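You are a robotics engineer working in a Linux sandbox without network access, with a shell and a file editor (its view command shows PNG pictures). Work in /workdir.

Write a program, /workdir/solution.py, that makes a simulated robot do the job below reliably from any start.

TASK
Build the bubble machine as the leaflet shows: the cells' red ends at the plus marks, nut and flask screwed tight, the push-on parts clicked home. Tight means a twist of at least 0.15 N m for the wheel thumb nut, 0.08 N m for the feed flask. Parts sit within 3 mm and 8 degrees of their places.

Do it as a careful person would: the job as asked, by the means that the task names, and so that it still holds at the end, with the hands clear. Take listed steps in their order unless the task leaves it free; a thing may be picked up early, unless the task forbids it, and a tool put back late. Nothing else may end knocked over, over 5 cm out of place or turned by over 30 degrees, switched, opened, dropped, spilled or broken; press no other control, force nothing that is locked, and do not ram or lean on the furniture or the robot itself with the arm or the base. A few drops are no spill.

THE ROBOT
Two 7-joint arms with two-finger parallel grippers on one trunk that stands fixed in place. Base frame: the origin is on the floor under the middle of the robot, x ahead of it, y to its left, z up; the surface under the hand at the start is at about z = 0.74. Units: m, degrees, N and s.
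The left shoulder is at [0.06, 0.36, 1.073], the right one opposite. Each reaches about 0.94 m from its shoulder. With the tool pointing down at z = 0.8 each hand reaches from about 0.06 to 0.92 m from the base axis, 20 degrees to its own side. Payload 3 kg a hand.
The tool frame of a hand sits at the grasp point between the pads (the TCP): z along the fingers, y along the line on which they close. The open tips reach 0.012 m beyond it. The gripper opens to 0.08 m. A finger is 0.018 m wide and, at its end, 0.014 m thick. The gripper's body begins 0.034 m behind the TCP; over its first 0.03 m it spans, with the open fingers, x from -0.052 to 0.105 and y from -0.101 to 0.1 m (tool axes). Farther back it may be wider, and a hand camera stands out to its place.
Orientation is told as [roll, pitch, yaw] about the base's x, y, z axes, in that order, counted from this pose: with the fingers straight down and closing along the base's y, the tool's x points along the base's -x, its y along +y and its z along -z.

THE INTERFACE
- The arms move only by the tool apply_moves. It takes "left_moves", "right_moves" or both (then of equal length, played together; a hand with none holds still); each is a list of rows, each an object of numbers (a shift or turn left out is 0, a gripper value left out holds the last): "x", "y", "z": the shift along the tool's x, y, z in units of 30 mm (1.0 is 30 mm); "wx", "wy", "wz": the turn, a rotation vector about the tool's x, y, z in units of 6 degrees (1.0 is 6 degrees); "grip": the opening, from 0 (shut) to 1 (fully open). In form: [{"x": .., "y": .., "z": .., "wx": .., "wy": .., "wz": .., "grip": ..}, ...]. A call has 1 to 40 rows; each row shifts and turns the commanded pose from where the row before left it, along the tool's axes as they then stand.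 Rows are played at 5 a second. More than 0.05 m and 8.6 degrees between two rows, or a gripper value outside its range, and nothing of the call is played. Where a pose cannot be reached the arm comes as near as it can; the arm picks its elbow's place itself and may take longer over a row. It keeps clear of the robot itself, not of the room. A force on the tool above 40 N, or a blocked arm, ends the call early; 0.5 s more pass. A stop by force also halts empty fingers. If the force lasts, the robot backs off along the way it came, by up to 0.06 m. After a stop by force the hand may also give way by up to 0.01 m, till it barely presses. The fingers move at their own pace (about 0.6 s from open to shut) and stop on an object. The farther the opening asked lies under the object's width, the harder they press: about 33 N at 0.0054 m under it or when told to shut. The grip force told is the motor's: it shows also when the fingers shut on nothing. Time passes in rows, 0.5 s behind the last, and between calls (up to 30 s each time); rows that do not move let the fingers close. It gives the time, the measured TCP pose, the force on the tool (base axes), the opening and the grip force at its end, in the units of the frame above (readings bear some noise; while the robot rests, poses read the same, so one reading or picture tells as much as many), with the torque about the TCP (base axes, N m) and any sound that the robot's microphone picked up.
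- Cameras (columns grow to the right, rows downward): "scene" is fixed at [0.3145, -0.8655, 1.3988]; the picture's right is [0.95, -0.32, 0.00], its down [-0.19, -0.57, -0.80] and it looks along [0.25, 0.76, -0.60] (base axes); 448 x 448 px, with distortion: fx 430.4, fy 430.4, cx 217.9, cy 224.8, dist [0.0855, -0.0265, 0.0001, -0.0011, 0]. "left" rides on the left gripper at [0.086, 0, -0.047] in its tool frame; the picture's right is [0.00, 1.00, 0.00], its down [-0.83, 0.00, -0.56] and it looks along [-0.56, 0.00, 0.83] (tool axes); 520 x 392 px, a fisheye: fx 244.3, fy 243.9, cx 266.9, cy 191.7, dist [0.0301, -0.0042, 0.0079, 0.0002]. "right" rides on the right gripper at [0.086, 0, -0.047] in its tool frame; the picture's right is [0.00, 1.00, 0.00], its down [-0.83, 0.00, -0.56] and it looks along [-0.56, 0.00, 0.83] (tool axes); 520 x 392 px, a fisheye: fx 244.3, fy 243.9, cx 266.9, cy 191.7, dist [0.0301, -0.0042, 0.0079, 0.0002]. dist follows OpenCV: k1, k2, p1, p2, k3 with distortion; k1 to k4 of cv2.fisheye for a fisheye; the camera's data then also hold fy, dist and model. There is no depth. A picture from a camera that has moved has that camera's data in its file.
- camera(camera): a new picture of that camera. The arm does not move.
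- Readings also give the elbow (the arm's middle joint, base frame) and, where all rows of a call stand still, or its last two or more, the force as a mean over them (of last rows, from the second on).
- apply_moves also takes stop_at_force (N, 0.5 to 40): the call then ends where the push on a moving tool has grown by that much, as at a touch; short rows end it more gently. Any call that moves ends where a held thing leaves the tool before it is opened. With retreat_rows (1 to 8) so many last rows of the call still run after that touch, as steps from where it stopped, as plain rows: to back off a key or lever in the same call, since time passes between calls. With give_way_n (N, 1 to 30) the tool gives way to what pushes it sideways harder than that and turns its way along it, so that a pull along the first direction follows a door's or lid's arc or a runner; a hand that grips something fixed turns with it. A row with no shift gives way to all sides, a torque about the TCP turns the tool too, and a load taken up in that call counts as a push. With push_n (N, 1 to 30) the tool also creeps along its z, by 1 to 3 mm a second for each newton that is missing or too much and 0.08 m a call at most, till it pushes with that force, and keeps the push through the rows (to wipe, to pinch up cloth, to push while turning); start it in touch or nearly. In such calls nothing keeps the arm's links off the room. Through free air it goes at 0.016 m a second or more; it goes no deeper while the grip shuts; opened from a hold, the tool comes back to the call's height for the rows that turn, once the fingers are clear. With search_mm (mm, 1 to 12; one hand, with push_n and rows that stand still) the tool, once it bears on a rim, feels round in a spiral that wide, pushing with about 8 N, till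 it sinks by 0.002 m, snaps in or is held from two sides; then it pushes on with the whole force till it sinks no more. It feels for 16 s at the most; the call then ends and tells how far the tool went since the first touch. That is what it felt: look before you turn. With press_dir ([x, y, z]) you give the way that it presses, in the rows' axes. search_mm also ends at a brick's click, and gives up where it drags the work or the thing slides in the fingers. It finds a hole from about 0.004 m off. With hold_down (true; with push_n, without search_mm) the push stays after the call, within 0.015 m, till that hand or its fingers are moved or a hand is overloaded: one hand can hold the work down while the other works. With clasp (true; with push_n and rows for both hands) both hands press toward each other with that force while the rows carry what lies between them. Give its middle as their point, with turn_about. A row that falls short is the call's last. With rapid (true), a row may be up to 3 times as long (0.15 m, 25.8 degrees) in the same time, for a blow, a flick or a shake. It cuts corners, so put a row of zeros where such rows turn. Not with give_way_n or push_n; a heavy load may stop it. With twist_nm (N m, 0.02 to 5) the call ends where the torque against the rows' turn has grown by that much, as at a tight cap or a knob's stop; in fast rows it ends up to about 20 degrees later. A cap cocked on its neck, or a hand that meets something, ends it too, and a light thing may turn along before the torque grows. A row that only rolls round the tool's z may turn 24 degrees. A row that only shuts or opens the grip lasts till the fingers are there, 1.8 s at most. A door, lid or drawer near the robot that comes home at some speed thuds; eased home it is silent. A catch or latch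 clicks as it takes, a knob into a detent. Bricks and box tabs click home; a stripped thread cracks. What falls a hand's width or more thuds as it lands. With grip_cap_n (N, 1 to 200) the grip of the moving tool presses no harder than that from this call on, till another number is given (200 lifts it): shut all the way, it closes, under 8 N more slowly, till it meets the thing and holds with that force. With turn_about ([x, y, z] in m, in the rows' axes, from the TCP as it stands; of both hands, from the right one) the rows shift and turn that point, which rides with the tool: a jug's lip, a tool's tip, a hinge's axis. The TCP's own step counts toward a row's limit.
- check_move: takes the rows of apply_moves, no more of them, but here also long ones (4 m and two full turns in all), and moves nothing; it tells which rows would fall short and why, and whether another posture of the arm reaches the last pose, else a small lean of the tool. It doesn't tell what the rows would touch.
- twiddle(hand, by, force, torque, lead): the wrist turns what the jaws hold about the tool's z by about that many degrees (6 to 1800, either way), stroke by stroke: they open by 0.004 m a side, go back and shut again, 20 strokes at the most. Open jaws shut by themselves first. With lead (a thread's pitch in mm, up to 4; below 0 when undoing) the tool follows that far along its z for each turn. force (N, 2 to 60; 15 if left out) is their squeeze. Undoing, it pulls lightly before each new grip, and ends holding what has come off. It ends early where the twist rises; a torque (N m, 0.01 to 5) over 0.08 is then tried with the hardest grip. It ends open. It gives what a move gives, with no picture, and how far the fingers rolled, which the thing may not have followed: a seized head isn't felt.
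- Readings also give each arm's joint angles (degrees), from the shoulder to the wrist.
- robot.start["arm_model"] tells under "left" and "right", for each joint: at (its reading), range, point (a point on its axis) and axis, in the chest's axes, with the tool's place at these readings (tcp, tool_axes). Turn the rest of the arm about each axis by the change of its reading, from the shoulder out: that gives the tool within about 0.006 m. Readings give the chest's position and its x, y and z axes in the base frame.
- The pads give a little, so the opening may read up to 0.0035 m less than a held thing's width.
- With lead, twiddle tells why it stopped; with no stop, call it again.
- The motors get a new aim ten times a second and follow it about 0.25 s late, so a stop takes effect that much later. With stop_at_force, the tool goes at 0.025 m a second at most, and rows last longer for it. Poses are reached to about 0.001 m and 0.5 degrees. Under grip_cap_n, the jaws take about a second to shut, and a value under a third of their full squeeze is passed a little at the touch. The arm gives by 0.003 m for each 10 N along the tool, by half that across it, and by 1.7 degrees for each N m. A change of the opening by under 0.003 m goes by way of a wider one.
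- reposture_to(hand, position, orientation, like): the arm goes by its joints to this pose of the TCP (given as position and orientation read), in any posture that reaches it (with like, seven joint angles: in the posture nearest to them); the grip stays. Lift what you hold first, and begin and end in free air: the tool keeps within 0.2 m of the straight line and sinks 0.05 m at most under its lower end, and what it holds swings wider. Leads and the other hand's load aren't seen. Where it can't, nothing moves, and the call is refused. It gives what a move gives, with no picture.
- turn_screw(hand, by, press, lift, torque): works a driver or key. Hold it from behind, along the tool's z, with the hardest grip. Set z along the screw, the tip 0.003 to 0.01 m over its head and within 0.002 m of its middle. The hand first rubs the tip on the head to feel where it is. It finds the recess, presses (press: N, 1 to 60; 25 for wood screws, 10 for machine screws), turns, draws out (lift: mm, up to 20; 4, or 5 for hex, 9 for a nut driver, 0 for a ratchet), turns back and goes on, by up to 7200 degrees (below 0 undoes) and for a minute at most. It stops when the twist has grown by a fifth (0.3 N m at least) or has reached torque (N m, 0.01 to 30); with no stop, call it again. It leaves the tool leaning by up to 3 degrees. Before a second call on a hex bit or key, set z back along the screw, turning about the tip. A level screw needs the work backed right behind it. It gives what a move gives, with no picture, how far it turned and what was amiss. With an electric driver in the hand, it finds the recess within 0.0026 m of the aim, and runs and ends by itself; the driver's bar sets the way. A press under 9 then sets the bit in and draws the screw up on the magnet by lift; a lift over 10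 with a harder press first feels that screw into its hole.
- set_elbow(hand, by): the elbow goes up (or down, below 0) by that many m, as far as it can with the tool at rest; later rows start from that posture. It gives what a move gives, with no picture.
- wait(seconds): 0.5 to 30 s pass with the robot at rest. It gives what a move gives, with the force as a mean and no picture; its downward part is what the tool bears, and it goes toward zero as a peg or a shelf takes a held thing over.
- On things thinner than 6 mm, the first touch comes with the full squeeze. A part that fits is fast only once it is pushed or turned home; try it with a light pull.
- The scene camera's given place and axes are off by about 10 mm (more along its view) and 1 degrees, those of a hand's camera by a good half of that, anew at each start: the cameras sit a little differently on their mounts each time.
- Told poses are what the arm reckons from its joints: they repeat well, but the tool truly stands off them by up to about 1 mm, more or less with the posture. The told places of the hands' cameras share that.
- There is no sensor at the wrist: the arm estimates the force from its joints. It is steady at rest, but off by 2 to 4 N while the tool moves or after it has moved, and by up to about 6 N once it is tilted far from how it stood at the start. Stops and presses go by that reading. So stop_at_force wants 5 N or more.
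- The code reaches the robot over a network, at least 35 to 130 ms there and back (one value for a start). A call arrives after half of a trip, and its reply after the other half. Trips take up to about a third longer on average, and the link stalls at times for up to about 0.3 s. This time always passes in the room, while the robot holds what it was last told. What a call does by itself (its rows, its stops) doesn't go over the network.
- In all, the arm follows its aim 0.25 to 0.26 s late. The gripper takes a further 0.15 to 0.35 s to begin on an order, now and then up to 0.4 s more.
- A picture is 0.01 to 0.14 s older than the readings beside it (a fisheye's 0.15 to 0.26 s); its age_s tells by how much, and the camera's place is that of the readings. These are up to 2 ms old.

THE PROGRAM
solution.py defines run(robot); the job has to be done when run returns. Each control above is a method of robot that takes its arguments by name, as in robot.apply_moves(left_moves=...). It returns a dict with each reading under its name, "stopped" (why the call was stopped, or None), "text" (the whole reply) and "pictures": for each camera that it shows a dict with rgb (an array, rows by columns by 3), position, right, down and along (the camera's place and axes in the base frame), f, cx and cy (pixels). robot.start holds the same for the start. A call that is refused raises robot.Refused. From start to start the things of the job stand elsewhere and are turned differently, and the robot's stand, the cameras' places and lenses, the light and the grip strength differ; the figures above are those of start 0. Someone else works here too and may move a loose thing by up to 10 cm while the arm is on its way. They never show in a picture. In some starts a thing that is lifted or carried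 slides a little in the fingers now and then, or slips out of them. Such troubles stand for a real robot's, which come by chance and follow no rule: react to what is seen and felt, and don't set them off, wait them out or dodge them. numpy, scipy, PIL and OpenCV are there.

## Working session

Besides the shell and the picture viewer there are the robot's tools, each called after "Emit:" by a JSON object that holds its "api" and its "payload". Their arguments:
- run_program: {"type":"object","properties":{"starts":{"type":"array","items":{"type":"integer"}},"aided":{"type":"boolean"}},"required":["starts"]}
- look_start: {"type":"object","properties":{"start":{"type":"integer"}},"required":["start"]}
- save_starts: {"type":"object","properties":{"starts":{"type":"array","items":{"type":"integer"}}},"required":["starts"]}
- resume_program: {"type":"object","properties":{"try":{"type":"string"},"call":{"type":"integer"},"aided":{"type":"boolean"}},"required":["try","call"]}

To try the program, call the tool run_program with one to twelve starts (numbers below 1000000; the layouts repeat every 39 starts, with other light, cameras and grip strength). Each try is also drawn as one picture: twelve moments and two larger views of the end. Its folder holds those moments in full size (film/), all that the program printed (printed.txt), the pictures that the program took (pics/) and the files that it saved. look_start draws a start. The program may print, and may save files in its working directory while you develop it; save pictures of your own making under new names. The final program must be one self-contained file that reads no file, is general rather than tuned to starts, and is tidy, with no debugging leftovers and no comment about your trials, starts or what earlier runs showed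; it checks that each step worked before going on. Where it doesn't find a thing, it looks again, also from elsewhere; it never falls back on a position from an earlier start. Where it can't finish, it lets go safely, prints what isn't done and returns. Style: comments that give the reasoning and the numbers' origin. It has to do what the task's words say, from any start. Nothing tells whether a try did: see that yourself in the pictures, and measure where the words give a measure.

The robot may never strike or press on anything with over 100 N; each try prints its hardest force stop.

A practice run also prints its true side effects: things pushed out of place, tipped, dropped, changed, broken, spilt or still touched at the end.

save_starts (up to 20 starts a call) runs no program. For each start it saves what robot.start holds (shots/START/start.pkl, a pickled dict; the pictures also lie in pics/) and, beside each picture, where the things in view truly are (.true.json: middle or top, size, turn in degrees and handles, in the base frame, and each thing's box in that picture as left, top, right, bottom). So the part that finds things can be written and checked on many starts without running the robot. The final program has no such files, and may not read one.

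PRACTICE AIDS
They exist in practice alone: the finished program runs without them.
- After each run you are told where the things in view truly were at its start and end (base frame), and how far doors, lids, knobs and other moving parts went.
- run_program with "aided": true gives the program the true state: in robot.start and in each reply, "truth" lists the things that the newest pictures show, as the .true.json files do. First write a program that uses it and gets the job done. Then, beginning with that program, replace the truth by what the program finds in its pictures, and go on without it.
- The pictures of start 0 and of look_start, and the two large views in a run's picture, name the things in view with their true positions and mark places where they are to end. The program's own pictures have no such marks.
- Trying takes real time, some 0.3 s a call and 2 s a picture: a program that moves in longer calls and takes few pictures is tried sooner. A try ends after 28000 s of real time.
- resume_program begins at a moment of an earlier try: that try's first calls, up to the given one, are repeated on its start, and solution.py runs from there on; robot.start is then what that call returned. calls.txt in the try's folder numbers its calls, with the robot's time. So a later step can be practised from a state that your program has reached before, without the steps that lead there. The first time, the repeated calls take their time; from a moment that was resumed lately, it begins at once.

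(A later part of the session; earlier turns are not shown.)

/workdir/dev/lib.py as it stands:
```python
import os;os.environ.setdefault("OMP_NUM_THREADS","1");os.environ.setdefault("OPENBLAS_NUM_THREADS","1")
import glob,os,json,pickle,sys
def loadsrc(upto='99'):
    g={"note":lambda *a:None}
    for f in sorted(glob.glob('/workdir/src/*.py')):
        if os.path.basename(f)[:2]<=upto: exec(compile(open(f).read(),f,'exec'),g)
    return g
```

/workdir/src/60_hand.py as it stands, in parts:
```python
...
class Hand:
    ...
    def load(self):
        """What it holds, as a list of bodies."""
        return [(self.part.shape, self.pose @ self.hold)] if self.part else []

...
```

```bash
cd /workdir && cat src/37_kinds.py src/47_find.py
```

```text
@dataclasses.dataclass(frozen=True)
class Kind:
    """What the robot knows of one sort of part. Lengths are in mm, in the part's frame."""

    name: str
    paint: str                  # the paint to look for first
    repeat: int                 # it looks and fits the same after this turn about its z; 0 for a round part
    rests: tuple                # the ways it may lie, from the one it is mounted in to the farthest from that
    grip: tuple = (0, 0, 0)     # where the TCP goes to mount it
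    width: float = 0.0          # what the fingers then close on
    depth: float = 0.0          # how far it slides home from where it may first touch the machine
    across: tuple = (0,)        # the yaws of the tool that suit the grip, apart from the part's own repeats
    handles: tuple = ()         # more places to pick it up by: x, z, the axis on which the fingers close, the width
    snaps: bool = False         # whether it is a push-on part that clicks home
    lead: float = 0.0           # how far a screwed part sinks in one turn,
    torque: float = 0.0         # and the N m to tighten it with: a third more than the task asks
    squeeze: float = 30.0       # N


# A way to lie is the lean of a part's z and its roll about that; the odd ones follow from the shapes' hulls.
UPRIGHT, ON_SIDE, ON_FLANK, ON_END, UPSIDE_DOWN = (0, 0), (90, 0), (90, 90), (90, 180), (180, 0)
# The fingertips reach 12 mm beyond the TCP, so each grip is high enough for them to clear what lies below.
KINDS = {
    "cell": Kind("battery cell", "green", 0, (ON_SIDE, UPRIGHT), (-6.5, 0, 25), 13.6, 11.5, (0, 180)),
    "knob": Kind("speed knob", "black", 0, (UPRIGHT, ON_SIDE), (0, 0, 15), 22, 11.5, snaps=True),
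    "cover": Kind("battery cover", "white", 180, (UPRIGHT, ON_END, ON_FLANK, UPSIDE_DOWN), (0, 0, 16), 31.6, 14,
                  handles=((50, 10, "y", 31.6), (50, 10, "z", 19.5)), snaps=True),
    "gearbox": Kind("wheel gearbox", "yellow", 180, (UPRIGHT, ON_SIDE, ON_FLANK, (107, 0)), (0, 0, 59), 18, 11,
                    (0, 30, 60, 90, 120, 150)),
    "motor": Kind("fan motor", "steel", 0, (UPRIGHT, ON_SIDE), (0, 0, 26), 24, 11.5, snaps=True),
    "fan": Kind("fan", "orange", 72, (UPRIGHT, (129, 20)), (0, 0, 25.5), 15.4, 12, (0, 18, 36, 54),
                ((0, 21, "y", 15.4),), snaps=True),
    "dish": Kind("drip dish", "blue", 0, (UPRIGHT, ON_SIDE, UPSIDE_DOWN), (0, 0, 24), 52, 5.5),
    "duct": Kind("air duct", "teal", 0, (UPRIGHT, ON_SIDE), (0, 0, 50), 57, 50, snaps=True),
    "wick": Kind("foam wick", "olive", 0, (UPRIGHT, ON_SIDE), (0, 0, 48), 26, 9.5, squeeze=15),
    "hub": Kind("wheel hub", "white", 60, (UPRIGHT, UPSIDE_DOWN), (0, 0, 19), 21.8, 33),
    "wand": Kind("bubble wand", "pink", 360, (UPRIGHT, ON_END, (90, 101), (90, -101), (169, 0)), (2, 0, 14), 14, 13,
                 (0, 180), ((43.4, 1.5, "y", 33.6), (43.4, 1.5, "z", 3.1))),
    "nut": Kind("wheel thumb nut", "red", 0, (UPRIGHT, UPSIDE_DOWN), (0, 0, 17.5), 27, 15,
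                handles=((0, 1, "y", 59.3),), lead=1, torque=0.2),
    "arm": Kind("feed arm", "grey", 360, (UPRIGHT, ON_END, (90, 96), (90, -96), UPSIDE_DOWN), (0, 0, 14.5), 17.8, 12,
                (0, 180), ((CUP_AT, 8, "y", 29.4), (CUP_AT, 8, "z", 16)), snaps=True),
    "flask": Kind("feed flask", "sky", 0, (UPRIGHT, ON_SIDE, UPSIDE_DOWN), (0, 0, 50), 34, 12, lead=3, torque=0.11),
    "stand": Kind("flask stand", "wood", 90, (UPRIGHT,)),
    "rack": Kind("cell rack", "wood", 180, (UPRIGHT,)),
}


def tipped(way):
    return frame(axes=turn("y", way[0]) @ turn("z", way[1]))


def resting(kind, way, x, y, yaw):
    """The pose of a thing that touches the table lying one way, with its middle over x, y."""
    shape, pose = SHAPES[kind], tipped(way)
    middle = carry(pose, shape.middle)
    lowest = carry(pose, shape.crease_points)[:, 2].min() if way[0] else 0
    return upright(x, y, TABLE_Z, yaw) @ shifted(pose, -np.array([middle[0], middle[1], lowest]))


def resting_poses(kind, ways, x, y):
    """All the poses that it may have there, 12 degrees apart."""
    return [resting(kind, way, x, y, yaw) for way in ways
            for yaw in range(0, 360 if way[0] % 180 else KINDS[kind].repeat or 1, 12)]


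def settled(kind, pose):
    """A fitted pose without what pictures can't tell: a lean of a few degrees, a mm of height, a round part's roll."""
    lean, shape = lean_of(pose), SHAPES[kind]
    middle, bearing = carry(pose, shape.middle), math.degrees(math.atan2(pose[1, 2], pose[0, 2]))
    if lean < 6:
        level = frame(middle, turn("z", yaw_of(pose))) @ frame(-shape.middle)
        return level if level[2, 3] > TABLE_Z + 2.5 * MM else upright(*level[:2, 3], TABLE_Z, yaw_of(pose))
    if KINDS[kind].repeat or lean > 174:
        return pose
    if kind == "cell" and abs(lean - 90) < 3 and middle[2] < TABLE_Z + 16 * MM:
        level = resting(kind, ON_SIDE, *middle[:2], bearing)
        return raised(level, RACK_TOP * MM if middle[2] - level[2, 3] > RACK_TOP / 2 * MM else 0)
    return frame(middle, turn("z", bearing) @ turn("y", lean)) @ frame(-shape.middle)


def misfit(kind, pose, seat):
    """How a part's middle lies from its place at a seat, in mm, and by how many degrees it is turned from it."""
    middle, repeat, local = SHAPES[kind].middle, KINDS[kind].repeat, inverse(seat) @ pose
    return ((carry(pose, middle) - carry(seat, middle)) / MM,
            math.hypot(lean_of(local), wrap(yaw_of(local), repeat) if repeat else 0))


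def mounting_plan():
    """The leaflet's steps in their order: the sort of part, what it goes on, and the seats there that take one each."""
    def seat(x, y, z, yaw=0.0):
        return upright(x * MM, y * MM, z * MM, yaw)

    # A cell's z points to its red end, and the plus marks are at the post's side.
    return [("cell", "base", [seat(x - 25, CELL_ROW, DECK + 7) @ tipped(ON_SIDE) for x in CELLS_AT]),
            ("knob", "base", [seat(KNOB_AT, CELL_ROW, DECK)]),
            ("cover", "base", [seat(np.mean(CELLS_AT), CELL_ROW, DECK)]),
            ("gearbox", "base", [seat(GEARBOX_AT, WHEEL_ROW, DECK)]),
            ("motor", "base", [seat(MOTOR_AT, WHEEL_ROW, DECK)]),
            ("fan", "base", [seat(MOTOR_AT, WHEEL_ROW, DECK + 26)]),
            ("dish", "base", [seat(DISH_AT, WHEEL_ROW, DECK)]),
            ("duct", "base", [seat(MOTOR_AT, WHEEL_ROW, DECK)]),
            ("wick", "dish", [seat(0, 0, 4)]),
            ("hub", "gearbox", [seat(0, 0, 58)]),
            ("wand", "hub", [seat(0, 0, 3.5, 60 * k) @ seat(PIN_CIRCLE, 0, 0) for k in range(6)]),
            ("nut", "hub", [seat(0, 0, 18)]),
            ("arm", "base", [seat(POST_AT, WHEEL_ROW, 92, 180)]),
            ("flask", "arm", [seat(CUP_AT, 0, 4)])]
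class Chart:
    """The table from above at some height over it, as several views show it together."""

    STEP = 5 * MM

    def __init__(self, views, height, hiding=(), middle=(0.6, 0.0), reach=0.75):
        self.tones, self.weights, self.layers = [], [], {}
        for view in views:
            patch = Patch(view, np.array([*middle, TABLE_Z + height]), int(reach / self.STEP), self.STEP, hiding)
            self.points = patch.points
            self.tones.append(patch.tones)
            # A view counts by the number of its pixels that fall on a cell.
            weight = (patch.seen & np.isinf(patch.depth)) / np.linalg.norm(self.points - view.eye, axis=-1) ** 3
            self.weights.append(weight.astype(np.float32))

    def layer(self, paint):
        if paint not in self.layers:
            total = sum(weight * likeness(tones, paint) for tones, weight in zip(self.tones, self.weights))
            self.layers[paint] = (total / (sum(self.weights) + 1e-3)).astype(np.float32)
        return self.layers[paint]

    def spots(self, paint, radius, taken=()):
        """The places where a patch of paint of about that radius stands out from the table top, clearest first."""
        own, cells = self.layer(paint).copy(), radius / self.STEP
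        for i, j in np.round((np.reshape(taken, (-1, 3)) - self.points[0, 0])[:, :2] / self.STEP).astype(int):
            own[max(i - 1, 0):max(i + 2, 0), max(j - 1, 0):max(j + 2, 0)] = 0
        merit = cv2.GaussianBlur(own, (0, 0), 0.4 * cells) - cv2.GaussianBlur(own, (0, 0), 1.2 * cells)
        merit *= cv2.GaussianBlur(self.layer("table"), (0, 0), 2 * cells) > 0.15
        while merit.max() > 0.02:
            i, j = np.unravel_index(merit.argmax(), merit.shape)
            yield self.points[i, j]
            cv2.circle(merit, (int(j), int(i)), int(cells + 1), 0, -1)


class Traces:
    """Where several views show the paints of a shape that none of the known bodies accounts for.

    This finds a dropped part that lies any way and at any height, as on the machine.
    """

    def __init__(self, views, shape, bodies):
        self.shape, self.maps, paints = shape, [], set(shape.paints) - {"mirror"}
        for view in views:
            size = view.rgb.shape[1::-1]
            pixels = np.stack(np.meshgrid(*(np.arange(0.5, side, 2) for side in size)), axis=-1)
            depth, _, colour, _ = cast_scene([view.gripper, *bodies], view.eye, view.rays(pixels).reshape(-1, 3))
            known = np.any([(colour == PAINTS[paint][:3]).all(axis=1) for paint in paints], axis=0)
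            known, depth = (cv2.resize(values.reshape(pixels.shape[:2]).astype(np.float32), size,
                                       interpolation=cv2.INTER_NEAREST) for values in (known, depth))
            own = cv2.dilate(np.max([likeness(view.tones, paint) for paint in paints], axis=0), np.ones((3, 3)))
            self.maps.append((view, own * (2 - cv2.dilate(known, np.ones((5, 5)))) - 1, depth))

    def cube(self, middle, cells, step):
        """Points on a grid, and how much the views speak for (1) or against (-1) the shape being at each."""
        points = middle + step * np.stack(np.meshgrid(*(np.arange(-n, n + 1) for n in cells), indexing="ij"), axis=-1)
        votes, voters = 0, 0
        for view, vote, depth in self.maps:
            pixels = view.project(points)
            seen = view.shows(pixels)
            columns, rows = np.moveaxis(np.round(pixels * seen[..., None]).astype(int), -1, 0)
            seen &= depth[rows, columns] > np.linalg.norm(points - view.eye, axis=-1) - MM
            votes, voters = votes + seen * vote[rows, columns], voters + seen
        # What no view sees is most likely inside something else.
        return points, np.where(voters, votes / np.maximum(voters, 2), -0.5)

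    def spots(self, near):
        """The clearest traces within 0.2 m of a point, up to the machine's height."""
        points, votes = self.cube(np.array([*near[:2], TABLE_Z + 0.08]), (40, 40, 16), 5 * MM)
        merit = gaussian_filter(np.maximum(votes, 0) ** 3, 1.0)
        while merit.max() > 0.02:
            spot = points[np.unravel_index(merit.argmax(), merit.shape)]
            yield spot
            merit[np.linalg.norm(points - spot, axis=-1) < 0.03 + self.shape.radius] = 0

    def poses(self, spot, count=6, tries=1500):
        """The best few distinct poses for the shape to lie within the trace at a spot, by random climbing."""
        shape, random, step = self.shape, np.random.default_rng(0), self.shape.radius / 15
        points, votes = self.cube(spot, (32, 32, 32), step)
        skin = shape.skin[random.choice(len(shape.skin), 80)] - shape.middle
        field, odds = gaussian_filter(votes, 0.7), np.maximum(votes, 0.01).ravel() ** 6

        def rate(middles, turns):
            cells = (middles[:, None] + skin @ turns.as_matrix().transpose(0, 2, 1) - points[0, 0, 0]) / step
            return field[tuple(np.moveaxis(np.clip(np.round(cells).astype(int), 0, 64), -1, 0))].mean(axis=1)

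        turns = Rotation.from_quat(random.normal(size=(tries, 4)))
        middles = (points.reshape(-1, 3)[random.choice(len(odds), tries, p=odds / odds.sum())]
                   - turns.apply(skin[random.integers(len(skin), size=tries)]))
        scores = rate(middles, turns)
        for spread in np.geomspace(0.5, 0.03, 90):
            new_middles = middles + 0.4 * spread * shape.radius * random.normal(size=(tries, 3))
            new_turns = Rotation.from_rotvec(spread * random.normal(size=(tries, 3))) * turns
            new_scores = rate(new_middles, new_turns)
            better = new_scores > scores
            middles[better], scores[better] = new_middles[better], new_scores[better]
            turns = Rotation.from_quat(np.where(better[:, None], new_turns.as_quat(), turns.as_quat()))
        axes = turns.as_matrix()
        for _ in range(count):
            best = scores.argmax()
            yield frame(middles[best], axes[best]) @ frame(-shape.middle)
            alike = axes[:, :, 2] @ axes[best, :, 2] > 0.9
            scores[alike & (np.linalg.norm(middles - middles[best], axis=1) < 0.25 * shape.radius)] = -1


def best_views(views, point, count, hiding=()):
    """The nearest views that show a point unhidden."""
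    def shows(view):
        depth = cast_scene([view.gripper, *hiding], view.eye, unit(point - view.eye)[None])[0][0]
        return view.shows(view.project(point), 12) and depth > np.linalg.norm(point - view.eye) - 15 * MM

    return [view for view in sorted(views, key=lambda v: np.linalg.norm(v.eye - point)) if shows(view)][:count]


def find_leaflet(views, base):
    """The leaflet's pose, from its foot: a line as long as the sheet, with table before it and paper behind it.

    Only a line up to 0.42 m behind the base counts: farther off the sheet is in nobody's way, and the table ends there.
    """
    chart = Chart(views, 0, middle=base[:2, 3], reach=0.55)
    size, length = len(chart.points), int(0.435 / chart.STEP)
    out = chart.points[..., :2] - base[:2, 3]
    near = (out[..., 0] > 0.08) & (np.linalg.norm(out, axis=-1) < 0.42)
    found = []
    for yaw in range(-40, 41, 2):
        warp = cv2.getRotationMatrix2D((size // 2, size // 2), -yaw, 1)
        paper, table = (cv2.warpAffine(chart.layer(paint), warp, (size, size)) for paint in ("white", "table"))
        foot = np.roll(paper, -1, axis=0) * np.roll(table, 1, axis=0)
        merit = near * (2 * cv2.blur(foot, (length, 1)) - 1.5 * cv2.blur(foot, (length * 3 // 2, 1)))
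        cell = np.unravel_index(merit.argmax(), merit.shape)
        at = chart.points[size // 2, size // 2] + turn("z", yaw) @ [*(np.array(cell) - size // 2), 0] * chart.STEP
        found.append((merit[cell], upright(*at, yaw - 90)))
    merit, pose = max(found, key=lambda entry: entry[0])
    return pose if merit > 0.2 else None


def find_plate(views):
    """The rough pose of the base's plate, which leaves open which end is which."""
    shape, found = SHAPES["plate"], []
    for spot in itertools.islice(Chart(views, DECK * MM).spots("purple", 0.11), 2):
        near = best_views(views, spot, 2)
        if near:
            pose = match(near, shape, [upright(*spot[:2], TABLE_Z, yaw) for yaw in range(0, 180, 6)], 0.05)[1]
            found.append(match(near, shape, [pose @ upright(0, 0, 0, yaw) for yaw in range(-4, 5)], 0.015))
    score, pose = max(found, key=lambda entry: entry[0], default=(0, None))
    return pose if score > 0.5 else None


def right_way_round(views, pose):
    """Of the two ways that the base may stand on its plate's outline, the one whose post and sockets are seen."""
    return max((pose, pose @ upright(0, 0, 0, 180)), key=lambda way: agreement_at(views, SHAPES["base"], way))


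def fingertip_edges(view):
    """The two sharp edges of each finger's pad: its tip, and the line along its white backing."""
    def sharp(points):
        outward = (abs(points[:, 1]) - view.opening / 2) / MM
        return (points[:, 0] > 8.9 * MM) & (points[:, 2] > -4 * MM) & (outward > 1.3) & (outward < 10)

    return Edges(view, fingertip_shape(view.opening / MM), view.tool, only=sharp)


def calibrate(views, shape, pose, reaches):
    """Finds how a camera truly sits on its hand from views of the base. Returns the base's pose and the agreement.

    The told mount may be off by 15 mm and a degree, which makes views from several sides disagree about the base.
    Once it is within a few pixels, the fingertips pin it down where it matters most: at the TCP.
    """
    lens = views[0].lens
    stiffness = 1 / np.array([0.02, 0.02, 0.001, 0.2, 0.01, 0.01, 0.01, 0.015, 0.015, 0.015])

    def moved(step):
        return pose @ nudge(np.r_[step[:3], 0, 0, step[3]])

    def misses(step):
        return np.concatenate([edge.misses(moved(step) if edge in edges else edge.view.tool,
                                           edge.view.pose @ nudge(step[4:])) for edge in edges + tips])

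    for turn_number, reach in enumerate(reaches):
        if turn_number % 3 == 0:
            edges = [Edges(view, shape, pose) for view in views]
            tips = [fingertip_edges(view) for view in views if reach <= 4]
        for edge in edges + tips:
            edge.search(pose if edge in edges else edge.view.tool, reach)
        offset = np.r_[0, 0, pose[2, 3] - TABLE_Z, 0, twist_of(lens.error)]
        # The views' own places are off by a quarter of a mm, so their many edges count as a tenth as many.
        trust = np.concatenate([edge.trust * (0.1 if edge in edges else 0.5) for edge in edges + tips])
        step = robust_step(*slopes(misses, 10), trust, reach, stiffness, offset)
        pose, lens.error = moved(step), lens.error @ nudge(step[4:])
    return pose, agreement(edges, pose)
```

```bash
cd /workdir && sed -n 1,40p dev/replay.py && cat > dev/slips.py <<'E'
import sys,glob,pickle,numpy as np
def readlog(p):
    out=[]
    with open(p,'rb') as f:
        while True:
            try: out.append(pickle.load(f))
            except Exception: return out
for run in sorted(sum((glob.glob('/workdir/runs/%s*'%a) for a in sys.argv[1:]),[])):
    try: L=readlog(run+'/log.pkl')
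    except Exception: continue
    st={};grips=0;R=dict(L[0][2])
    for i,(n,kw,r) in enumerate(L[1:],1):
        prev=dict(R);R.update(r)
        for s in('left','right'):
            if s+'_moves' not in kw: continue
            p=np.array(R[s+'_position']);q=np.array(prev[s+'_position'])
            if 'grip_cap_n' in kw: st[s]=dict(t=R['clock'],p=p,path=0,i=i);grips+=1
            elif s in st:
                st[s]['path']+=np.linalg.norm(p-q)
                if 'left the tool' in r['text'] and '(dev)' not in r['text']:
                    print(run[-14:],'call',i,'(+%d)'%(i-st[s]['i']),'grip#',grips,'dt %.1f'%(R['clock']-st[s]['t']),'calldt %.1f'%(R['clock']-prev['clock']),'away %.0f'%(1000*np.linalg.norm((p-st[s]['p'])[:2])),'up %.0f'%(1000*(p-st[s]['p'])[2]),'z %.0f'%(p[2]*1000-740),'rows',len(kw[s+'_moves']),r['stopped'][:22],[l for l in r['text'].split('\n') if 'heard' in l])
    print(run[-14:],'grips',grips)
E
python dev/slips.py 005 006 007 008 009 010
```

```text
"""replay.py run [run...]: runs the run's own solution.py against its log, and keeps every fit in fits.pkl"""
from lib import *
import numpy as np,cv2
cv2.setNumThreads(1)
def readlog(run):
    out=[];f=open(f'/workdir/runs/{run}/log.pkl','rb')
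    while True:
        try: out.append(pickle.load(f))
        except EOFError: break
    return out
import functools
@functools.cache
def picfiles(run):
    out={};lg=readlog(run)
    for c in ('left','right','scene'):
        out.update(zip([(n,c) for n,l in enumerate(lg) if c in (l[2].get('pictures') or {})],sorted(glob.glob(f'/workdir/runs/{run}/pics/*_{c}.png'),key=lambda f:int(os.path.basename(f).split('_')[0]))))
    return out
class End(BaseException): pass
class Replay:
    class Refused(Exception): pass
    def __init__(s,run):
        s.run=run;s.log=readlog(run);s.n=0;s.start=s.reply(0)
    def reply(s,n):
        r=dict(s.log[n][2])
        if r.get('pictures'):
            r['pictures']={c:dict(p,rgb=cv2.imread(picfiles(s.run)[n,c])[:,:,::-1].copy(),n=n,side=c) for c,p in r['pictures'].items()}
        return r
    def __getattr__(s,name):
        def call(**kw):
            s.n+=1
            if s.n>=len(s.log) or s.log[s.n][0]!=name: raise End(f'{s.n} {name}')
            return s.reply(s.n)
        return call
def replay(run):
    g={};exec(compile(open(f'/workdir/runs/{run}/solution.py').read(),'solution.py','exec'),g)
    R=Replay(run);g['Recorder']=lambda r:r;g['note']=lambda *a:None;out=[];fit=g['fit'];init=g['View'].__init__
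    def vinit(s,p,*a): init(s,p,*a);s.n=p['n'];s.side=p['side']
    g['View'].__init__=vinit;names={id(v):k for k,v in g['SHAPES'].items()}
    def myfit(views,shape,pose,*a,**k):
        r=fit(views,shape,pose,*a,**k);others=k.get('others',a[1] if len(a)>1 else ())
ns/005_start16 grips 0
ns/005_start23 grips 0
uns/005_start3 grips 0
ns/005_start33 grips 0
uns/005_start8 grips 0
uns/005_start9 grips 0
uns/006_start9 grips 0
ns/007_start33 grips 17
uns/007_start9 grips 17
uns/008_start9 grips 0
uns/009_start0 grips 24
ns/009_start23 grips 26
uns/009_start6 call 88 (+2) grip# 2 dt 3.8 calldt 2.2 away 56 up 91 z 104 rows 27 stopped in row 7 (left []
uns/009_start6 call 108 (+3) grip# 3 dt 10.6 calldt 2.5 away 419 up 50 z 64 rows 5 stopped in row 5 (left []
uns/009_start6 grips 25
uns/009_start8 call 437 (+2) grip# 21 dt 4.4 calldt 2.9 away 171 up 140 z 157 rows 15 stopped in row 12 (rig ['heard: thud']
uns/009_start8 grips 24
uns/010_start1 grips 30
ns/010_start11 call 175 (+2) grip# 7 dt 4.2 calldt 2.6 away 279 up 45 z 60 rows 13 stopped in row 10 (rig []
ns/010_start11 grips 14
ns/010_start20 grips 28
ns/010_start25 call 218 (+3) grip# 8 dt 3.9 calldt 0.7 away 1 up 25 z 84 rows 5 stopped in row 1 (left []
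ns/010_start25 grips 12
ns/010_start26 grips 16
ns/010_start37 grips 50
uns/010_start4 grips 77
uns/010_start9 call 300 (+2) grip# 5 dt 3.7 calldt 2.0 away 85 up 63 z 80 rows 6 stopped in row 6 (righ []
uns/010_start9 call 475 (+2) grip# 10 dt 4.4 calldt 2.8 away 200 up 79 z 94 rows 16 stopped in row 9 (left []
uns/010_start9 call 597 (+3) grip# 13 dt 4.0 calldt 0.8 away 1 up 28 z 44 rows 5 stopped in row 1 (left []
uns/010_start9 grips 35
```

```bash
cd /workdir && cat > dev/n.sh <<'E'
#!/bin/bash
# n.sh run a b
awk -v a=$2 -v b=$3 '$1>=a && $1<=b' /workdir/runs/$1/notes.txt | cut -c1-${4:-170}; echo ----
E
chmod +x dev/n.sh; dev/n.sh 010_start37 58 112; dev/n.sh 010_start4 70 102; dev/n.sh 010_start25 205 262; cat dev/show.py
```

```text
 59   hover 0.80 [-0.33 0.19 0.00] 0.08
 62   grip 13.00 [23.9] [-0.2 0.7 0.3 -0.0 -1.7 -2.0]
 63 DROP cell [551.6 259.9 778.1]
 63 TROUBLE the battery cell slipped out of the fingers
 71   search cell 0.88 [550.9 259.7 746.8] 90.00
 71 cell mount left 3.99 1.53 21.60 27.60 [550.9 259.7 753.3] [625.9 -20.9 773.2] 0.00 0.00 13.60 90.00 90.00
 75   hover 0.80 [-0.00 0.14 0.00] 0.55
 78   grip 13.00 [23.6] [-0.4 0.1 -0.2 -1.7 -0.0 1.7]
 83   base 0.74 [-1.0 0.1 0.2 0.0 -0.5 0.7]
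 83   hold 0.87 -0.49 -0.81 [-0.0 -0.0 -0.4 0.0 -8.2 1.5] 13.00
 85     [0.44 -0.57 -0.04] [0.20 -0.40 0.90] stopped in row 6 (left hand): the force on the tool changed by as much
 89   base 0.75 [-0.1 0.0 0.3 -0.0 0.2 -0.1]
 89   seated cell 0.87 [0.70 0.06 0.50] 0.29
 89 gearbox RELAY left 1.76 1.40 40 32 [627.8 132.3 793.6] [629.2 466.3 793.6] 30.00 30.00 18 0.00 0.00
 93   hover 0.58 [0.01 -0.39 0.00] 0.10
 96   grip 22.90 [27.5] [-0.3 -0.3 -0.2 -5.8 -0.0 2.1]
 97 TROUBLE the fingers didn't close on the wheel gearbox
105   search gearbox 0.68 [629.0 131.8 785.7] 0.00
105 gearbox RELAY left 1.76 1.40 40 32 [627.5 131.9 793.6] [629.2 466.3 793.6] 30.00 30.00 18 0.00 0.00
109   hover 0.57 [-0.04 -0.09 0.00] 0.34
112   grip 22.90 [27.1] [-0.0 0.4 0.4 -2.7 -3.5 -1.7]
----
 70 DROP cell [471.0 -1.9 772.3]
 70 TROUBLE the battery cell slipped out of the fingers
 80   search cell 0.74 [471.7 -3.0 767.2] 89.94
 80 cell mount left 1.69 1.51 35.60 27.60 [471.7 -2.9 773.7] [471.1 -2.2 773.4] 0.06 0.04 13.60 90.00 90.00
 85   hover 0.73 [-0.03 -0.10 0.00] 0.47
 88   grip 13.00 [24.6] [-0.4 0.1 -0.7 3.5 -0.7 -0.6]
 89     [0.74 -0.82 0.25] [-0.3 1.3 0.8] stopped in row 1 (left hand): the force on the tool changed by as much
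 93   base 0.83 [1.0 0.8 0.3 0.1 -1.1 3.5]
 93   seated cell 0.77 [-0.72 0.25 0.20] 0.22
 93 gearbox RELAY left 1.63 1.14 40 32 [516.9 226.1 793.6] [630.8 478.7 793.6] 30.00 30.00 18 0.00 0.00
 97   hover 0.80 [-0.02 0.53 0.00] 1.61
100   grip 22.90 [27.8] [-1.0 -0.3 0.2 4.4 -0.0 -4.5]
101 TROUBLE the fingers didn't close on the wheel gearbox
----
205   hold 0.91 -0.55 -0.33 [-0.1 0.1 -0.1 0.2 -2.1 4.5] 17.70
206   set down [0.32 0.16 -0.02]
208 gearbox mount left 0.29 0.28 40 32 [498.0 409.4 799.0] [632.7 83.0 819.5] 0.00 0.01 18 0.00 0.00
212   hover 0.75 [-0.40 0.15 0.00] 0.26
215   grip 17.10 [22.2] [0.1 -0.1 -0.2 -1.7 -0.0 0.3]
216 TROUBLE the wheel gearbox slipped out of the fingers
224   search gearbox 0.80 [431.8 439.2 758.5] 89.79
224 gearbox RELAY left 20.80 22.35 40 32 [426.8 441.0 758.5] [475.5 692.6 758.1] 7.29 7.50 18 90.00 90.00
228   hover 0.79 [-0.85 0.03 0.00] 0.03
231   grip 17.10 [21.9] [-0.1 -0.2 0.5 -5.4 -0.2 1.3]
234   elbow left -0.13 -0.01 0.55
237   hold 0.66 0.07 -0.57 [0.2 -0.0 -0.0 0.2 -2.8 -4.8] 17.10
238   set down [-0.20 -0.41 0.43]
240 gearbox RELAY left 3.02 0.69 40 32 [474.2 693.4 760.7] [491.7 736.9 794.1] 30.00 53.00 18 7.00 0.00
244   hover 0.76 [0.59 -0.84 0.00] 0.55
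247   grip 23.10 [22.0] [-0.2 0.1 -0.5 1.3 -3.5 -3.7]
248 TROUBLE the fingers didn't close on the wheel gearbox
256   search gearbox 0.79 [481.0 689.0 758.2] 90.13
256 gearbox RELAY left 3.03 0.71 40 32 [475.2 692.5 760.8] [476.7 751.9 794.1] 30.13 53.00 18 7.00 0.00
260   hover 0.74 [-0.33 0.20 0.00] 0.18
----
"""show.py run a b : calls a..b"""
from replay import *
def extra(r): return ' | '.join(l for l in r['text'].split('\n') if l and not l.startswith(('left_','right_','clock','chest')) and 'joints allow' not in l)
def show(run,a,b,names=()):
    lg=readlog(run)
    for n in range(a,b+1):
        name,kw,r=lg[n]
        side='left' if ('left_moves' in kw or kw.get('hand')=='left' or kw.get('camera')=='left') else 'right' if ('right_moves' in kw or kw.get('hand')=='right' or kw.get('camera')=='right') else side if n>a else 'right'
        k={x:(len(v) if x.endswith('moves') else v) for x,v in kw.items()}
        if side+'_position' in r:
            print(n,name,k,'t',r['clock'],np.round(np.array(r[side+'_position'])*1000,1),r[side+'_orientation'],'F',r[side+'_force'],'w',round(r[side+'_gripper_width']*1000,1),r[side+'_grasp_force'],extra(r)[:150])
        else: print(n,name,k)
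        if name=='camera':
            for t in r.get('truth',[]):
                if any(x in t['name'] for x in names): print('      ',t['name'],t['centre'],t['yaw'],t['tilt'])
if __name__=='__main__': show(sys.argv[1],int(sys.argv[2]),int(sys.argv[3]),sys.argv[4:])
```

```bash
cd /workdir && cat src/35_models.py && cat dev/fits.py | head -40 && grep -n "def crop" -A14 dev/cal5.py
```

```text
# ---------------------------------------------------------------- the kit
# Sizes are in mm, measured by fitting these models to close pictures; rounded corners make some look a little under
# size. A part's frame sits in the middle of its underside, or under its socket. The base's x runs toward the post;
# the wheel's row and the cells' row lie along it.

DECK = 20.0                                 # the top of the base's plate
WHEEL_ROW, CELL_ROW = 25.1, -42.8
MOTOR_AT, GEARBOX_AT, DISH_AT, POST_AT, KNOB_AT = -86.6, -11.5, 63.5, 115.5, -109.6
CELLS_AT = (-44.7, 21.5)
PIN_CIRCLE = 32.0                           # the radius on which the hub's six pins stand
RACK_TOP = 6.0
CUP_AT = POST_AT - DISH_AT                  # the arm reaches from the post to over the wick


def base_shape(plate_only=False):
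    top = 19.2
    pieces = [block("purple", (-133, 133), (-69.4, 69.4), (3.5, top))]
    if plate_only:
        return Shape(*pieces)
    pieces += [block("purple", (POST_AT - 7.9, POST_AT + 7.9), (WHEEL_ROW - 7.9, WHEEL_ROW + 7.9), (top, 91.4)),
               block("purple", (POST_AT - 4, POST_AT + 4), (WHEEL_ROW - 4, WHEEL_ROW + 4), (91.4, 104)),
               tube("purple", 12.9, 15.8, top, 31.2, MOTOR_AT, WHEEL_ROW),
               tube("purple", 21, 24.55, top, 27.2, MOTOR_AT, WHEEL_ROW),
               tube("purple", 27.1, 29.45, top, 25.2, DISH_AT, WHEEL_ROW),
               *square_tube("purple", (18.6, 12.6), (21.35, 15.35), top, 31, GEARBOX_AT, WHEEL_ROW),
               rod("steel", 3, top, 31.3, KNOB_AT, CELL_ROW)]
    ink = (top, top + 0.1)
    for x in CELLS_AT:
        pieces.append(block("white", (x + 16.8, x + 19.2), (-68.5, -58.5), ink))        # the upright of the plus
        for s in (-1, 1):
            pieces.append(block("white", (x + s * 18 - 5, x + s * 18 + 5), (-64.7, -62.3), ink))
            pieces.append(block("purple", sorted((x + s * 26, x + s * 28.3)), (CELL_ROW - 12.45, CELL_ROW + 12.45),
                                (top, 31.4)))
            pieces += [block("purple", sorted((x + s * 17, x + s * 23)),
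                             sorted((CELL_ROW + t * 7.85, CELL_ROW + t * 10.15)), (top, 26.6)) for t in (-1, 1)]
    return Shape(*pieces)


def bossed_disc(paint, bore, radius, thickness, boss, height):
    return lathe(paint, [(bore, 0), (radius, 0), (radius, thickness), (boss, thickness), (boss, height), (bore, height)])


SHAPES = {
    "base": base_shape(),
    "plate": base_shape(plate_only=True),
    "cell": Shape(rod("green", 6.8, 0, 38.7), rod("red", 6.8, 38.7, 48.6), rod("mirror", 2.6, 48.6, 50)),
    "knob": Shape(lathe("black", [(0, 0), (10.5, 0), (10.5, 11.3), (11, 11.8), (11, 16.4), (9.6, 18), (0, 18)])),
    "cover": Shape(block("white", (-65.3, 65.3), (-15.8, 15.8), (0.4, 19.9))),
    "gearbox": Shape(block("yellow", (-18.1, 18.1), (-12.05, 12.05), (0.5, 39.7)), rod("white", 9.1, 39.7, 57.8),
                     rod("mirror", 4, 57.8, 75.8), rod("mirror", 3, 75.8, 91)),
    "motor": Shape(rod("black", 12, 1, 4.8), rod("mirror", 12, 4.8, 25), rod("steel", 11.8, 25, 25.4),
                   rod("steel", 2, 25.4, 38)),
    "fan": Shape(rod("orange", 7.6, 0, 23.5),
                 *[block("orange", (7, 22), (-7.5, 7.5), (5.8, 6.4), yaw=72 * k, roll=29.6) for k in range(5)]),
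    "dish": Shape(lathe("blue", [(0, 0.8), (26.1, 0.8), (26.1, 25.7), (23.1, 25.7), (23.1, 4), (17.3, 4), (17.3, 13.3),
                                 (13.5, 13.3), (13.5, 4), (0, 4)])),
    "duct": Shape(rod("teal", 28.5, 0.3, 55.7)),
    "wick": Shape(rod("olive", 13, 1.7, 51.6)),
    "hub": Shape(bossed_disc("white", 4.1, 41.05, 3.5, 10.9, 17.8),
                 *[block("white", (PIN_CIRCLE - 3.05, PIN_CIRCLE + 3.05), (-3.05, 3.05), (3.5, 15.7), yaw=60 * k)
                   for k in range(6)]),
    "wand": Shape(*square_tube("pink", (3.4, 3.4), (7, 7), 0, 13.9), block("pink", (7, 26.9), (-2.9, 2.9), (0, 3.2)),
                  tube("pink", 12, 16.8, 0, 3.1, 43.4)),
    "nut": Shape(bossed_disc("red", 2.5, 29.65, 2.05, 13.55, 16.85)),
    "arm": Shape(*square_tube("grey", (4.4, 4.4), (8.9, 8.9), 0, 15.8), block("grey", (8.9, 38), (-5.8, 5.8), (0, 7.7)),
                 lathe("grey", [(2, 0), (14.7, 0), (14.7, 16), (10.5, 16), (10.5, 4), (2, 4)], CUP_AT)),
    # The label goes only part of the way round, so it is left out.
    "flask": Shape(rod("yellow", 9, 0, 15.3),
                   lathe("sky", [(0, 15.3), (10, 15.3), (15, 21), (17, 24), (17, 58.5), (15.5, 60), (0, 60)])),
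    "stand": Shape(block("wood", (-28, 28), (-28, 28), (0, 18))),
    "rack": Shape(block("wood", (-40, 40), (-35, 35), (0, RACK_TOP)),
                  *[block("wood", (x - 1.5, x + 1.5), (y - 3, y + 3), (RACK_TOP, 10))
                    for x in (-32, -14, 14, 32) for y in (-20, 20)]),
    # An A3 sheet that leans back by 24 degrees; its frame sits under the middle of its foot, with y to the back.
    "leaflet": Shape(block("white", (-217.5, 217.5), (62, 64), (-13.4, 296.6), roll=-24)),
}


@functools.cache
def wheel_shape(pins):
    """The hub with wands on some of its pins. Their sockets show its turn; their rings have too much play for that."""
    pieces = [piece for pin in pins for piece in (
        block("pink", (PIN_CIRCLE - 7, PIN_CIRCLE + 7), (-7, 7), (3.5, 17.4), yaw=60 * pin),
        block("pink", (PIN_CIRCLE + 7, PIN_CIRCLE + 17), (-2.9, 2.9), (3.2, 6.4), yaw=60 * pin))]
    return Shape(*SHAPES["hub"].boxes, *SHAPES["hub"].lathes, *pieces)


@functools.cache
def gripper_shape(opening):
    """The gripper in the tool's frame, at an opening in mm, a little larger than pictures and touch show it."""
    pieces = [block("white", (-23, 23), (-104, 104), (-66, -34)), block("white", (-32, 32), (-104, 104), (-105, -66)),
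              block("black", (-53, -28), (-17, 17), (-80, -44))]
    for s in (-1, 1):
        for paint, half, inner, outer, z in (("black", 9.5, 0, 14.5, (-10, 12)), ("white", 10, 4, 19, (-10, -2)),
                                             ("white", 11, 4, 27, (-34, -10))):
            pieces.append(block(paint, (-half, half), sorted((s * (opening / 2 + inner), s * (opening / 2 + outer))), z))
    return Shape(*pieces)


def fingertip_shape(opening):
    """The faces of the fingertips that the camera sees: a black pad on a white backing, at an opening in mm."""
    return Shape(*[block(paint, (8, 9), sorted((s * (opening / 2 + inner), s * (opening / 2 + outer))), (-9, 9.8))
                   for s in (-1, 1) for paint, inner, outer in (("black", 0, 9.8), ("white", 9.8, 14.3))])
from cal5 import *
from replay import picfiles
def getview(run,n,side,tool,opening,error):
    p=pic(picfiles(run)[n,side]);L=Lens(p);L.error=inverse(CAMERA_MOUNT)@frame((0,0,.0008*(run[:3]=='007')))@CAMERA_MOUNT@error;v=View(p,L,tool,opening);v.n=n;return v
def fits(run,by=None,kind=None):
    for f in pickle.load(open(f'/workdir/runs/{run}/fits.pkl','rb')):
        if (by is None or f['by'] in by) and (kind is None or f['kind'] in kind):
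            f['V']=[getview(run,*v) for v in f['views']];f['O']=[(SHAPES[k],p) for k,p in f['others']];yield f
def overlay(v,kind,pose,others,text='',scale=2.6,**k):
    e=Edges(v,SHAPES[kind],pose,others);e.search(pose,2);e.trust=e.trust*(abs(e.misses(pose))<1)
    ims=draw([e],pose,None,scale=scale,**k)
    for im in ims: cv2.putText(im,text,(3,14),0,.5,(255,255,0),1)
    return ims
3:def crop(v,P,size,out=330,gain=1.3):
4-    P=np.array(P);e=v.pose[:3,3];z=unit(P-e);x=unit(np.cross(z,UP+[1e-3,0,0]));y=np.cross(z,x)
5-    g=(np.arange(out)/out-.5)*size;pts=P+g[None,:,None]*x+g[:,None,None]*y
6-    return np.clip(v.sample(v.project(pts))[:,:,::-1]*gain,0,255).astype(np.uint8)
7-RUNS5=['005_start3','005_start8','005_start9','005_start16','005_start23','005_start33']
8-def views5(run):
9-    f=f'cache_{run}.pkl';c=pickle.load(open(f,'rb')) if os.path.exists(f) else None
10-    lg=readlog(run);t=[t for t in lg[0][2]['truth'] if t['name']=='machine base'][0];out={};poses={}
11-    for h in ('right','left'):
12-        P=pictures(run,h)[1:];L=Lens(P[0][0]);V=[View(p,L,toolpose(r,h),r[h+'_gripper_width']) for p,r in P];out[h]=V
13-        if c: L.error=c[h];continue
14-        W=[v for v in V if v.opening>.07];pose,_=calibrate(W,SHAPES['plate'],upright(*t['centre'][:2],.74,t['yaw']),(16,12,8,5,3,2));poses[h],_=calibrate(W,SHAPES['base'],pose,(4,3,2,2,2))
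15-    if not c:
16-        c={h:out[h][0].lens.error for h in out};c['base']=poses['right'];pickle.dump(c,open(f,'wb'))
17-    return out['right']+out['left'],c['base']
```

```bash
cd /workdir && dev/n.sh 010_start9 128 195 150; dev/n.sh 010_start9 289 350 150; cd dev; python show.py 010_start9 130 140 knob | cut -c1-200 | grep -A1 camera | head; python show.py 010_start9 300 330 cover knob| cut -c1-200 | grep "^   "
```

```text
128   base 0.79 [1.3 -0.9 -0.2 -0.1 0.8 -3.0]
128   hold 0.95 -0.62 -0.12 [-0.2 0.0 -0.4 -0.4 -1.7 -0.2] 21.50
130 DROP knob [454.9 18.0 772.5]
130 TROUBLE the speed knob slipped out of the fingers
141   search knob 0.55 [454.9 17.8 770.0] 98.39
150   search knob 0.42 [229.6 -138.7 822.4] 83.07
168   elbow right -0.15 -0.06 0.89
170   search knob 0.40
176   elbow left 0.24 0.07 0.46
190   search knob 0.54 [819.8 89.2 749.0] 0.00
190 NO ERRAND knob
193   elbow right 0.32 0.08 0.17
----
289   search knob 0.59 [824.8 78.7 751.0] 90.00
289 NO ERRAND knob
289 SKIP knob
289 cover mount right 1.85 3.60 53.60 45.60 [376.9 -34.5 756.0] [456.7 -80.4 776.1] 0.00 0.02 31.60 0.00 0.00
292   elbow right 0.21 0.04 1.12
295   hover 0.95 [0.43 -0.44 0.00] 0.05
298   grip 31.60 [19.9] [0.0 0.0 -0.6 0.0 0.0 -1.2]
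300 TROUBLE the battery cover slipped out of the fingers
308   search cover 0.79 [332.5 -30.6 750.1] 0.00
308 cover mount left 0.61 3.60 53.60 45.60 [332.5 -30.6 756.0] [456.7 -80.4 776.1] 0.00 0.02 31.60 0.00 0.00
311   elbow left -0.18 -0.05 0.77
311   short 260.15  [12.7 -14.4 40.1 132.3 10.7 59.2 -54.4]
315   hover 0.90 [0.91 0.72 0.00] 0.21
318   grip 31.20 [20.1] [0.6 -0.3 -1.1 -0.0 1.7 1.1]
323   base 1.00 [-0.9 1.2 -0.0 0.2 -0.5 3.2]
323   hold 0.98 -0.72 -0.26 [-0.1 0.1 -0.6 0.4 -3.5 -0.3] 31.20
325     [0.9 -1.0 14.2] [0.50 0.30 0.30] stopped in row 4 (left hand): the force on the tool changed by as much
326     [1.1 -1.1 14.0] [0.6 2.5 12.6] 
327     [-2.1 -1.4 14.0] [1.3 -0.8 6.9] the left tool went since the first touch: [-0.0029, -0.0002, 0.0]
328     [-1.2 -1.8 14.0] [0.0 0.8 24.3] 
333   base 1.00 [-0.3 0.3 0.1 0.1 -0.0 0.7]
333   hold 0.99 -0.25 0.04 [-0.0 0.0 -0.2 0.2 0.7 0.8] 31.20
335     [0.1 0.1 14.3] [1.8 -0.5 0.3] stopped in row 4 (left hand): the force on the tool changed by as much
336     [1.0 -1.1 14.1] [-1.2 1.4 13.6] 
337     [1.3 1.6 14.2] [-0.1 -0.9 7.6] the left tool went since the first touch: [0.0003, 0.0024, 0.0001]
338     [2.6 0.8 13.6] [-3.5 2.5 25.0] 
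343   base 1.00 [0.0 0.0 0.1 0.0 -0.0 0.2]
343   hold 0.99 -0.48 0.30 [0.0 -0.0 -0.4 0.6 5.1 2.0] 31.20
345     [0.3 -0.6 14.0] [0.70 1.00 0.20] stopped in row 3 (left hand): the force on the tool changed by as much
346     [1.2 -1.0 14.2] [-0.1 2.5 12.4] 
347     [-2.1 -0.9 14.2] [3.6 -1.8 6.9] the left tool went since the first touch: [-0.0031, 0.0002, 0.0001]
348     [-0.5 -1.3 13.7] [-0.8 3.4 24.5] 
348 TROUBLE the battery cover wouldn't go home
----
138 camera {'camera': 'left'}
       speed knob [0.455, 0.017, 0.769] -52.0 0
       battery cover [0.333, -0.031, 0.75] -101.0 180
       speed knob [0.455, 0.017, 0.769] -52.0 0
       battery cover [0.333, -0.031, 0.75] -101.0 180
       speed knob [0.455, 0.017, 0.769] -52.0 0
       battery cover [0.333, -0.031, 0.75] -101.0 180
       speed knob [0.455, 0.017, 0.769] -52.0 0
       battery cover [0.456, -0.082, 0.798] -89.0 180
       speed knob [0.455, 0.017, 0.769] -52.0 0
```

```bash
cd /workdir && dev/n.sh 010_start11 170 215 150; dev/n.sh 010_start11 305 360 150; cd dev; python show.py 010_start11 312 348 hub | cut -c1-220
```

```text
170   hover 0.79 [-0.34 -0.97 0.00] 0.09
173   grip 17.80 [19.9] [-0.7 0.1 -1.0 -0.0 -1.7 -1.6]
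175 TROUBLE the feed arm slipped out of the fingers
183   search arm 0.62 [729.6 -205.7 755.7] 21.51
183 arm RELAY right 3.37 4.35 39.80 31.80 [717.1 -231.2 766.7] [659.6 -535.3 757.3] 14.42 23.00 17.80 7.00 0.00
187   hover 0.54 [-2.7 2.1 0.0] 0.29
189 TROUBLE the fingers met something on their way down to the feed arm
197   search arm 0.59 [728.1 -203.8 752.8] 114.25
197 gearbox mount left 0.45 0.40 40 32 [673.9 154.3 799.0] [595.5 -39.8 818.9] 0.00 0.03 18 0.00 0.00
202   hover 0.75 [0.07 -0.63 0.00] 0.80
205   grip 17.10 [20.1] [-0.5 0.6 0.2 1.7 -0.0 -4.5]
210   base 0.99 [-0.6 0.2 -0.0 -0.2 0.6 -3.4]
210   hold 0.89 -0.42 0.14 [-0.0 -0.0 -0.1 0.7 2.3 5.3] 17.10
212     [0.26 0.03 0.13] [-1.7 -0.9 5.1] 
----
308   base 0.90 [0.3 0.1 -0.1 -0.2 -0.0 -1.1]
308   parent dish 0.75 0.80 [0.3 0.1 0.0 -0.0 0.0 -0.1] -150.02
308   seated wick 0.90 [-0.16 -0.19 -0.57] 0.06
308 hub mount right 1.04 1.74 43.80 35.80 [816.8 -193.3 759.0] [595.2 -41.0 836.9] 0.00 0.01 21.80 0.00 0.00
313   hover 0.87 [-0.29 -0.26 0.00] 0.16
316   grip 21.50 [19.8] [-0.1 -0.8 0.0 7.0 1.7 -1.5]
319   elbow right -0.09 -0.04 0.37
322   base 0.88 [0.5 -0.2 -0.3 0.0 -0.5 4.6]
322   hold 0.19 -0.48 -0.63 [0.3 -0.1 -0.1 -0.4 -1.6 3.5] 21.50
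322 TROUBLE the wheel hub has turned in the fingers
325 DROP hub [670.0 -374.5 931.6]
325 TROUBLE 2 the wheel hub slipped out of the fingers
333   search hub 0.75 [647.1 -249.7 748.9] 0.00
333 hub mount right 1.07 1.74 43.80 35.80 [647.1 -249.7 759.0] [595.5 -40.7 836.6] 0.00 0.02 21.80 0.00 0.00
337   hover 0.58 [-0.04 -0.82 0.00] 3.73
339 TROUBLE the fingers met something on their way down to the wheel hub
347   search hub 0.86 [646.1 -250.5 738.4] 179.45
347 NO ERRAND hub
353   search hub 0.86 [646.4 -250.3 738.2] 178.74
353 NO ERRAND hub
359   search hub 0.86 [646.3 -250.2 738.0] 178.90
359 NO ERRAND hub
359 SKIP hub
----
312 wait {'seconds': 0.5} t 729.7 [ 816.9 -193.6  804.3] [0.1, 0.1, 37.8] F [1.0, 0.6, 1.2] w 43.9 0.0 
313 camera {'camera': 'right'}
       wheel hub [0.816, -0.194, 0.749] 97.0 0
314 apply_moves {'right_moves': 5} t 731.6 [ 817.  -193.2  794.3] [0.1, 0.1, 37.8] F [1.7, -0.9, 0.7] w 43.9 0.1 
315 apply_moves {'right_moves': 10, 'stop_at_force': 7.0} t 734.2 [ 817.1 -194.4  758.9] [0.1, 0.1, 37.8] F [0.4, -0.1, 0.6] w 43.9 0.1 
316 apply_moves {'right_moves': 1, 'grip_cap_n': 30.0} t 735.9 [ 817.1 -194.1  759. ] [-0.4, 0.1, 37.8] F [0.2, -0.3, 0.7] w 21.5 19.8 
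317 apply_moves {'right_moves': 7} t 737.9 [ 816.8 -193.7  806.2] [-0.1, 0.0, 37.7] F [1.2, -0.9, 0.6] w 21.5 19.6 
318 apply_moves {'right_moves': 14} t 741.6 [595.  -40.1 897.8] [-0.2, -0.1, 88.1] F [0.4, -0.3, -0.1] w 21.5 19.8 
319 set_elbow {'hand': 'right', 'by': 0.3} t 742.9 [595.2 -40.4 897.9] [-0.2, -0.1, 88.1] F [0.1, 0.3, 0.0] w 21.5 19.8 right hand out of reach, approached as far as the arm can: row 1
320 apply_moves {'right_moves': 1, 'stop_at_force': 10.5} t 744.1 [595.2 -40.3 884.4] [-0.2, -0.1, 88.1] F [0.6, -0.4, 1.1] w 21.5 20.0 
321 wait {'seconds': 0.5} t 745.1 [595.2 -40.5 884.5] [-0.2, -0.1, 88.1] F [-0.2, -0.7, 0.7] w 21.5 19.9 
322 camera {'camera': 'right'}
       wheel hub [0.595, -0.041, 0.875] 148.0 0
323 wait {'seconds': 1.0} t 747.2 [595.2 -40.5 884.5] [-0.2, -0.1, 88.1] F [-0.1, -0.6, 0.8] w 21.5 20.2 
324 apply_moves {'right_moves': 7} t 749.8 [594.8 -40.8 930.9] [-0.2, -0.1, 88.1] F [0.9, 0.2, 0.1] w 21.5 18.9 
325 apply_moves {'right_moves': 14} t 753.4 [ 670.  -374.5  931.6] [0.1, 0.0, 68.8] F [-0.4, 0.3, 1.7] w 0.0 14.7 heard: thud | (dev) the held thing left the tool
326 wait {'seconds': 1.0} t 755.0 [ 670.  -374.5  931.6] [0.1, 0.0, 68.8] F [-0.5, 0.5, 1.2] w 0.0 14.1 
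327 apply_moves {'right_moves': 5} t 756.6 [ 670.  -374.4  976.5] [0.1, 0.0, 68.8] F [1.0, 0.9, 0.6] w 0.0 14.6 
328 apply_moves {'right_moves': 9} t 759.7 [ 654.8 -306.7  942.7] [0.0, 0.2, 102.8] F [1.7, 0.4, 2.0] w 80.0 0.2 
329 wait {'seconds': 0.5} t 760.8 [ 654.9 -306.6  942.9] [0.0, 0.2, 102.8] F [1.4, 0.1, 1.5] w 80.0 0.0 
330 camera {'camera': 'right'}
       wheel hub [0.646, -0.25, 0.751] 139.0 3
331 apply_moves {'right_moves': 19} t 765.4 [ 619.4 -268.3  943. ] [0.1, 0.1, -16.8] F [0.7, -0.5, 1.3] w 80.0 0.0 
332 wait {'seconds': 0.5} t 766.4 [ 619.4 -268.3  942.9] [0.1, 0.1, -16.8] F [0.3, -0.5, 1.5] w 80.0 0.1 
333 camera {'camera': 'right'}
       wheel hub [0.646, -0.25, 0.751] 139.0 3
334 apply_moves {'right_moves': 3} t 769.7 [ 647.  -249.8  943.5] [0.0, 0.2, -27.1] F [0.6, 0.4, 1.8] w 43.9 0.0 
335 apply_moves {'right_moves': 9, 'stop_at_force': 10.5} t 775.9 [ 646.7 -249.9  803.3] [-0.2, -0.2, -26.9] F [1.1, 0.8, 1.1] w 43.9 0.1 
336 wait {'seconds': 0.5} t 777.0 [ 646.8 -249.8  803.7] [-0.2, -0.2, -26.9] F [1.2, 0.3, 1.6] w 43.9 0.1 
337 camera {'camera': 'right'}
       wheel hub [0.646, -0.25, 0.751] 139.0 3
338 apply_moves {'right_moves': 2} t 778.3 [ 647.6 -250.2  794.8] [0.0, 0.0, -23.2] F [1.1, 0.0, 0.7] w 43.9 0.1 
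339 apply_moves {'right_moves': 10, 'stop_at_force': 7.0} t 780.5 [ 647.6 -251.   771.5] [0.0, 0.0, -23.2] F [0.9, -0.1, 2.5] w 43.9 0.3 stopped in row 8 (right hand): the force on the tool changed by as much as was aske
340 wait {'seconds': 1.0} t 782.1 [ 647.6 -251.   771.5] [0.0, 0.0, -23.2] F [0.8, 0.0, 3.0] w 43.9 0.0 
341 apply_moves {'right_moves': 5} t 783.7 [ 647.2 -251.2  816.5] [-0.1, 0.0, -23.3] F [1.2, 0.2, 0.2] w 43.9 0.0 
342 apply_moves {'right_moves': 25} t 789.3 [ 654.5 -279.7  942.8] [0.1, 0.2, 105.3] F [0.5, 0.1, -0.2] w 80.0 0.0 
343 wait {'seconds': 0.5} t 790.4 [ 654.5 -279.6  942.8] [0.1, 0.2, 105.3] F [0.5, 0.0, -0.1] w 80.0 0.0 
344 camera {'camera': 'right'}
       wheel hub [0.646, -0.251, 0.751] 139.0 3
345 apply_moves {'right_moves': 19} t 795.0 [ 617.8 -243.1  943.1] [0.2, -0.2, -14.4] F [1.5, 0.2, 2.1] w 80.0 0.0 
346 wait {'seconds': 0.5} t 796.1 [ 617.8 -243.1  943.1] [0.2, -0.2, -14.4] F [1.4, -0.1, 1.6] w 80.0 0.2 
347 camera {'camera': 'right'}
       wheel hub [0.646, -0.251, 0.751] 139.0 3
348 apply_moves {'right_moves': 20} t 802.7 [ 654.4 -279.9  943.5] [0.1, -0.1, 105.6] F [0.0, 0.5, 3.3] w 80.0 0.0 
```

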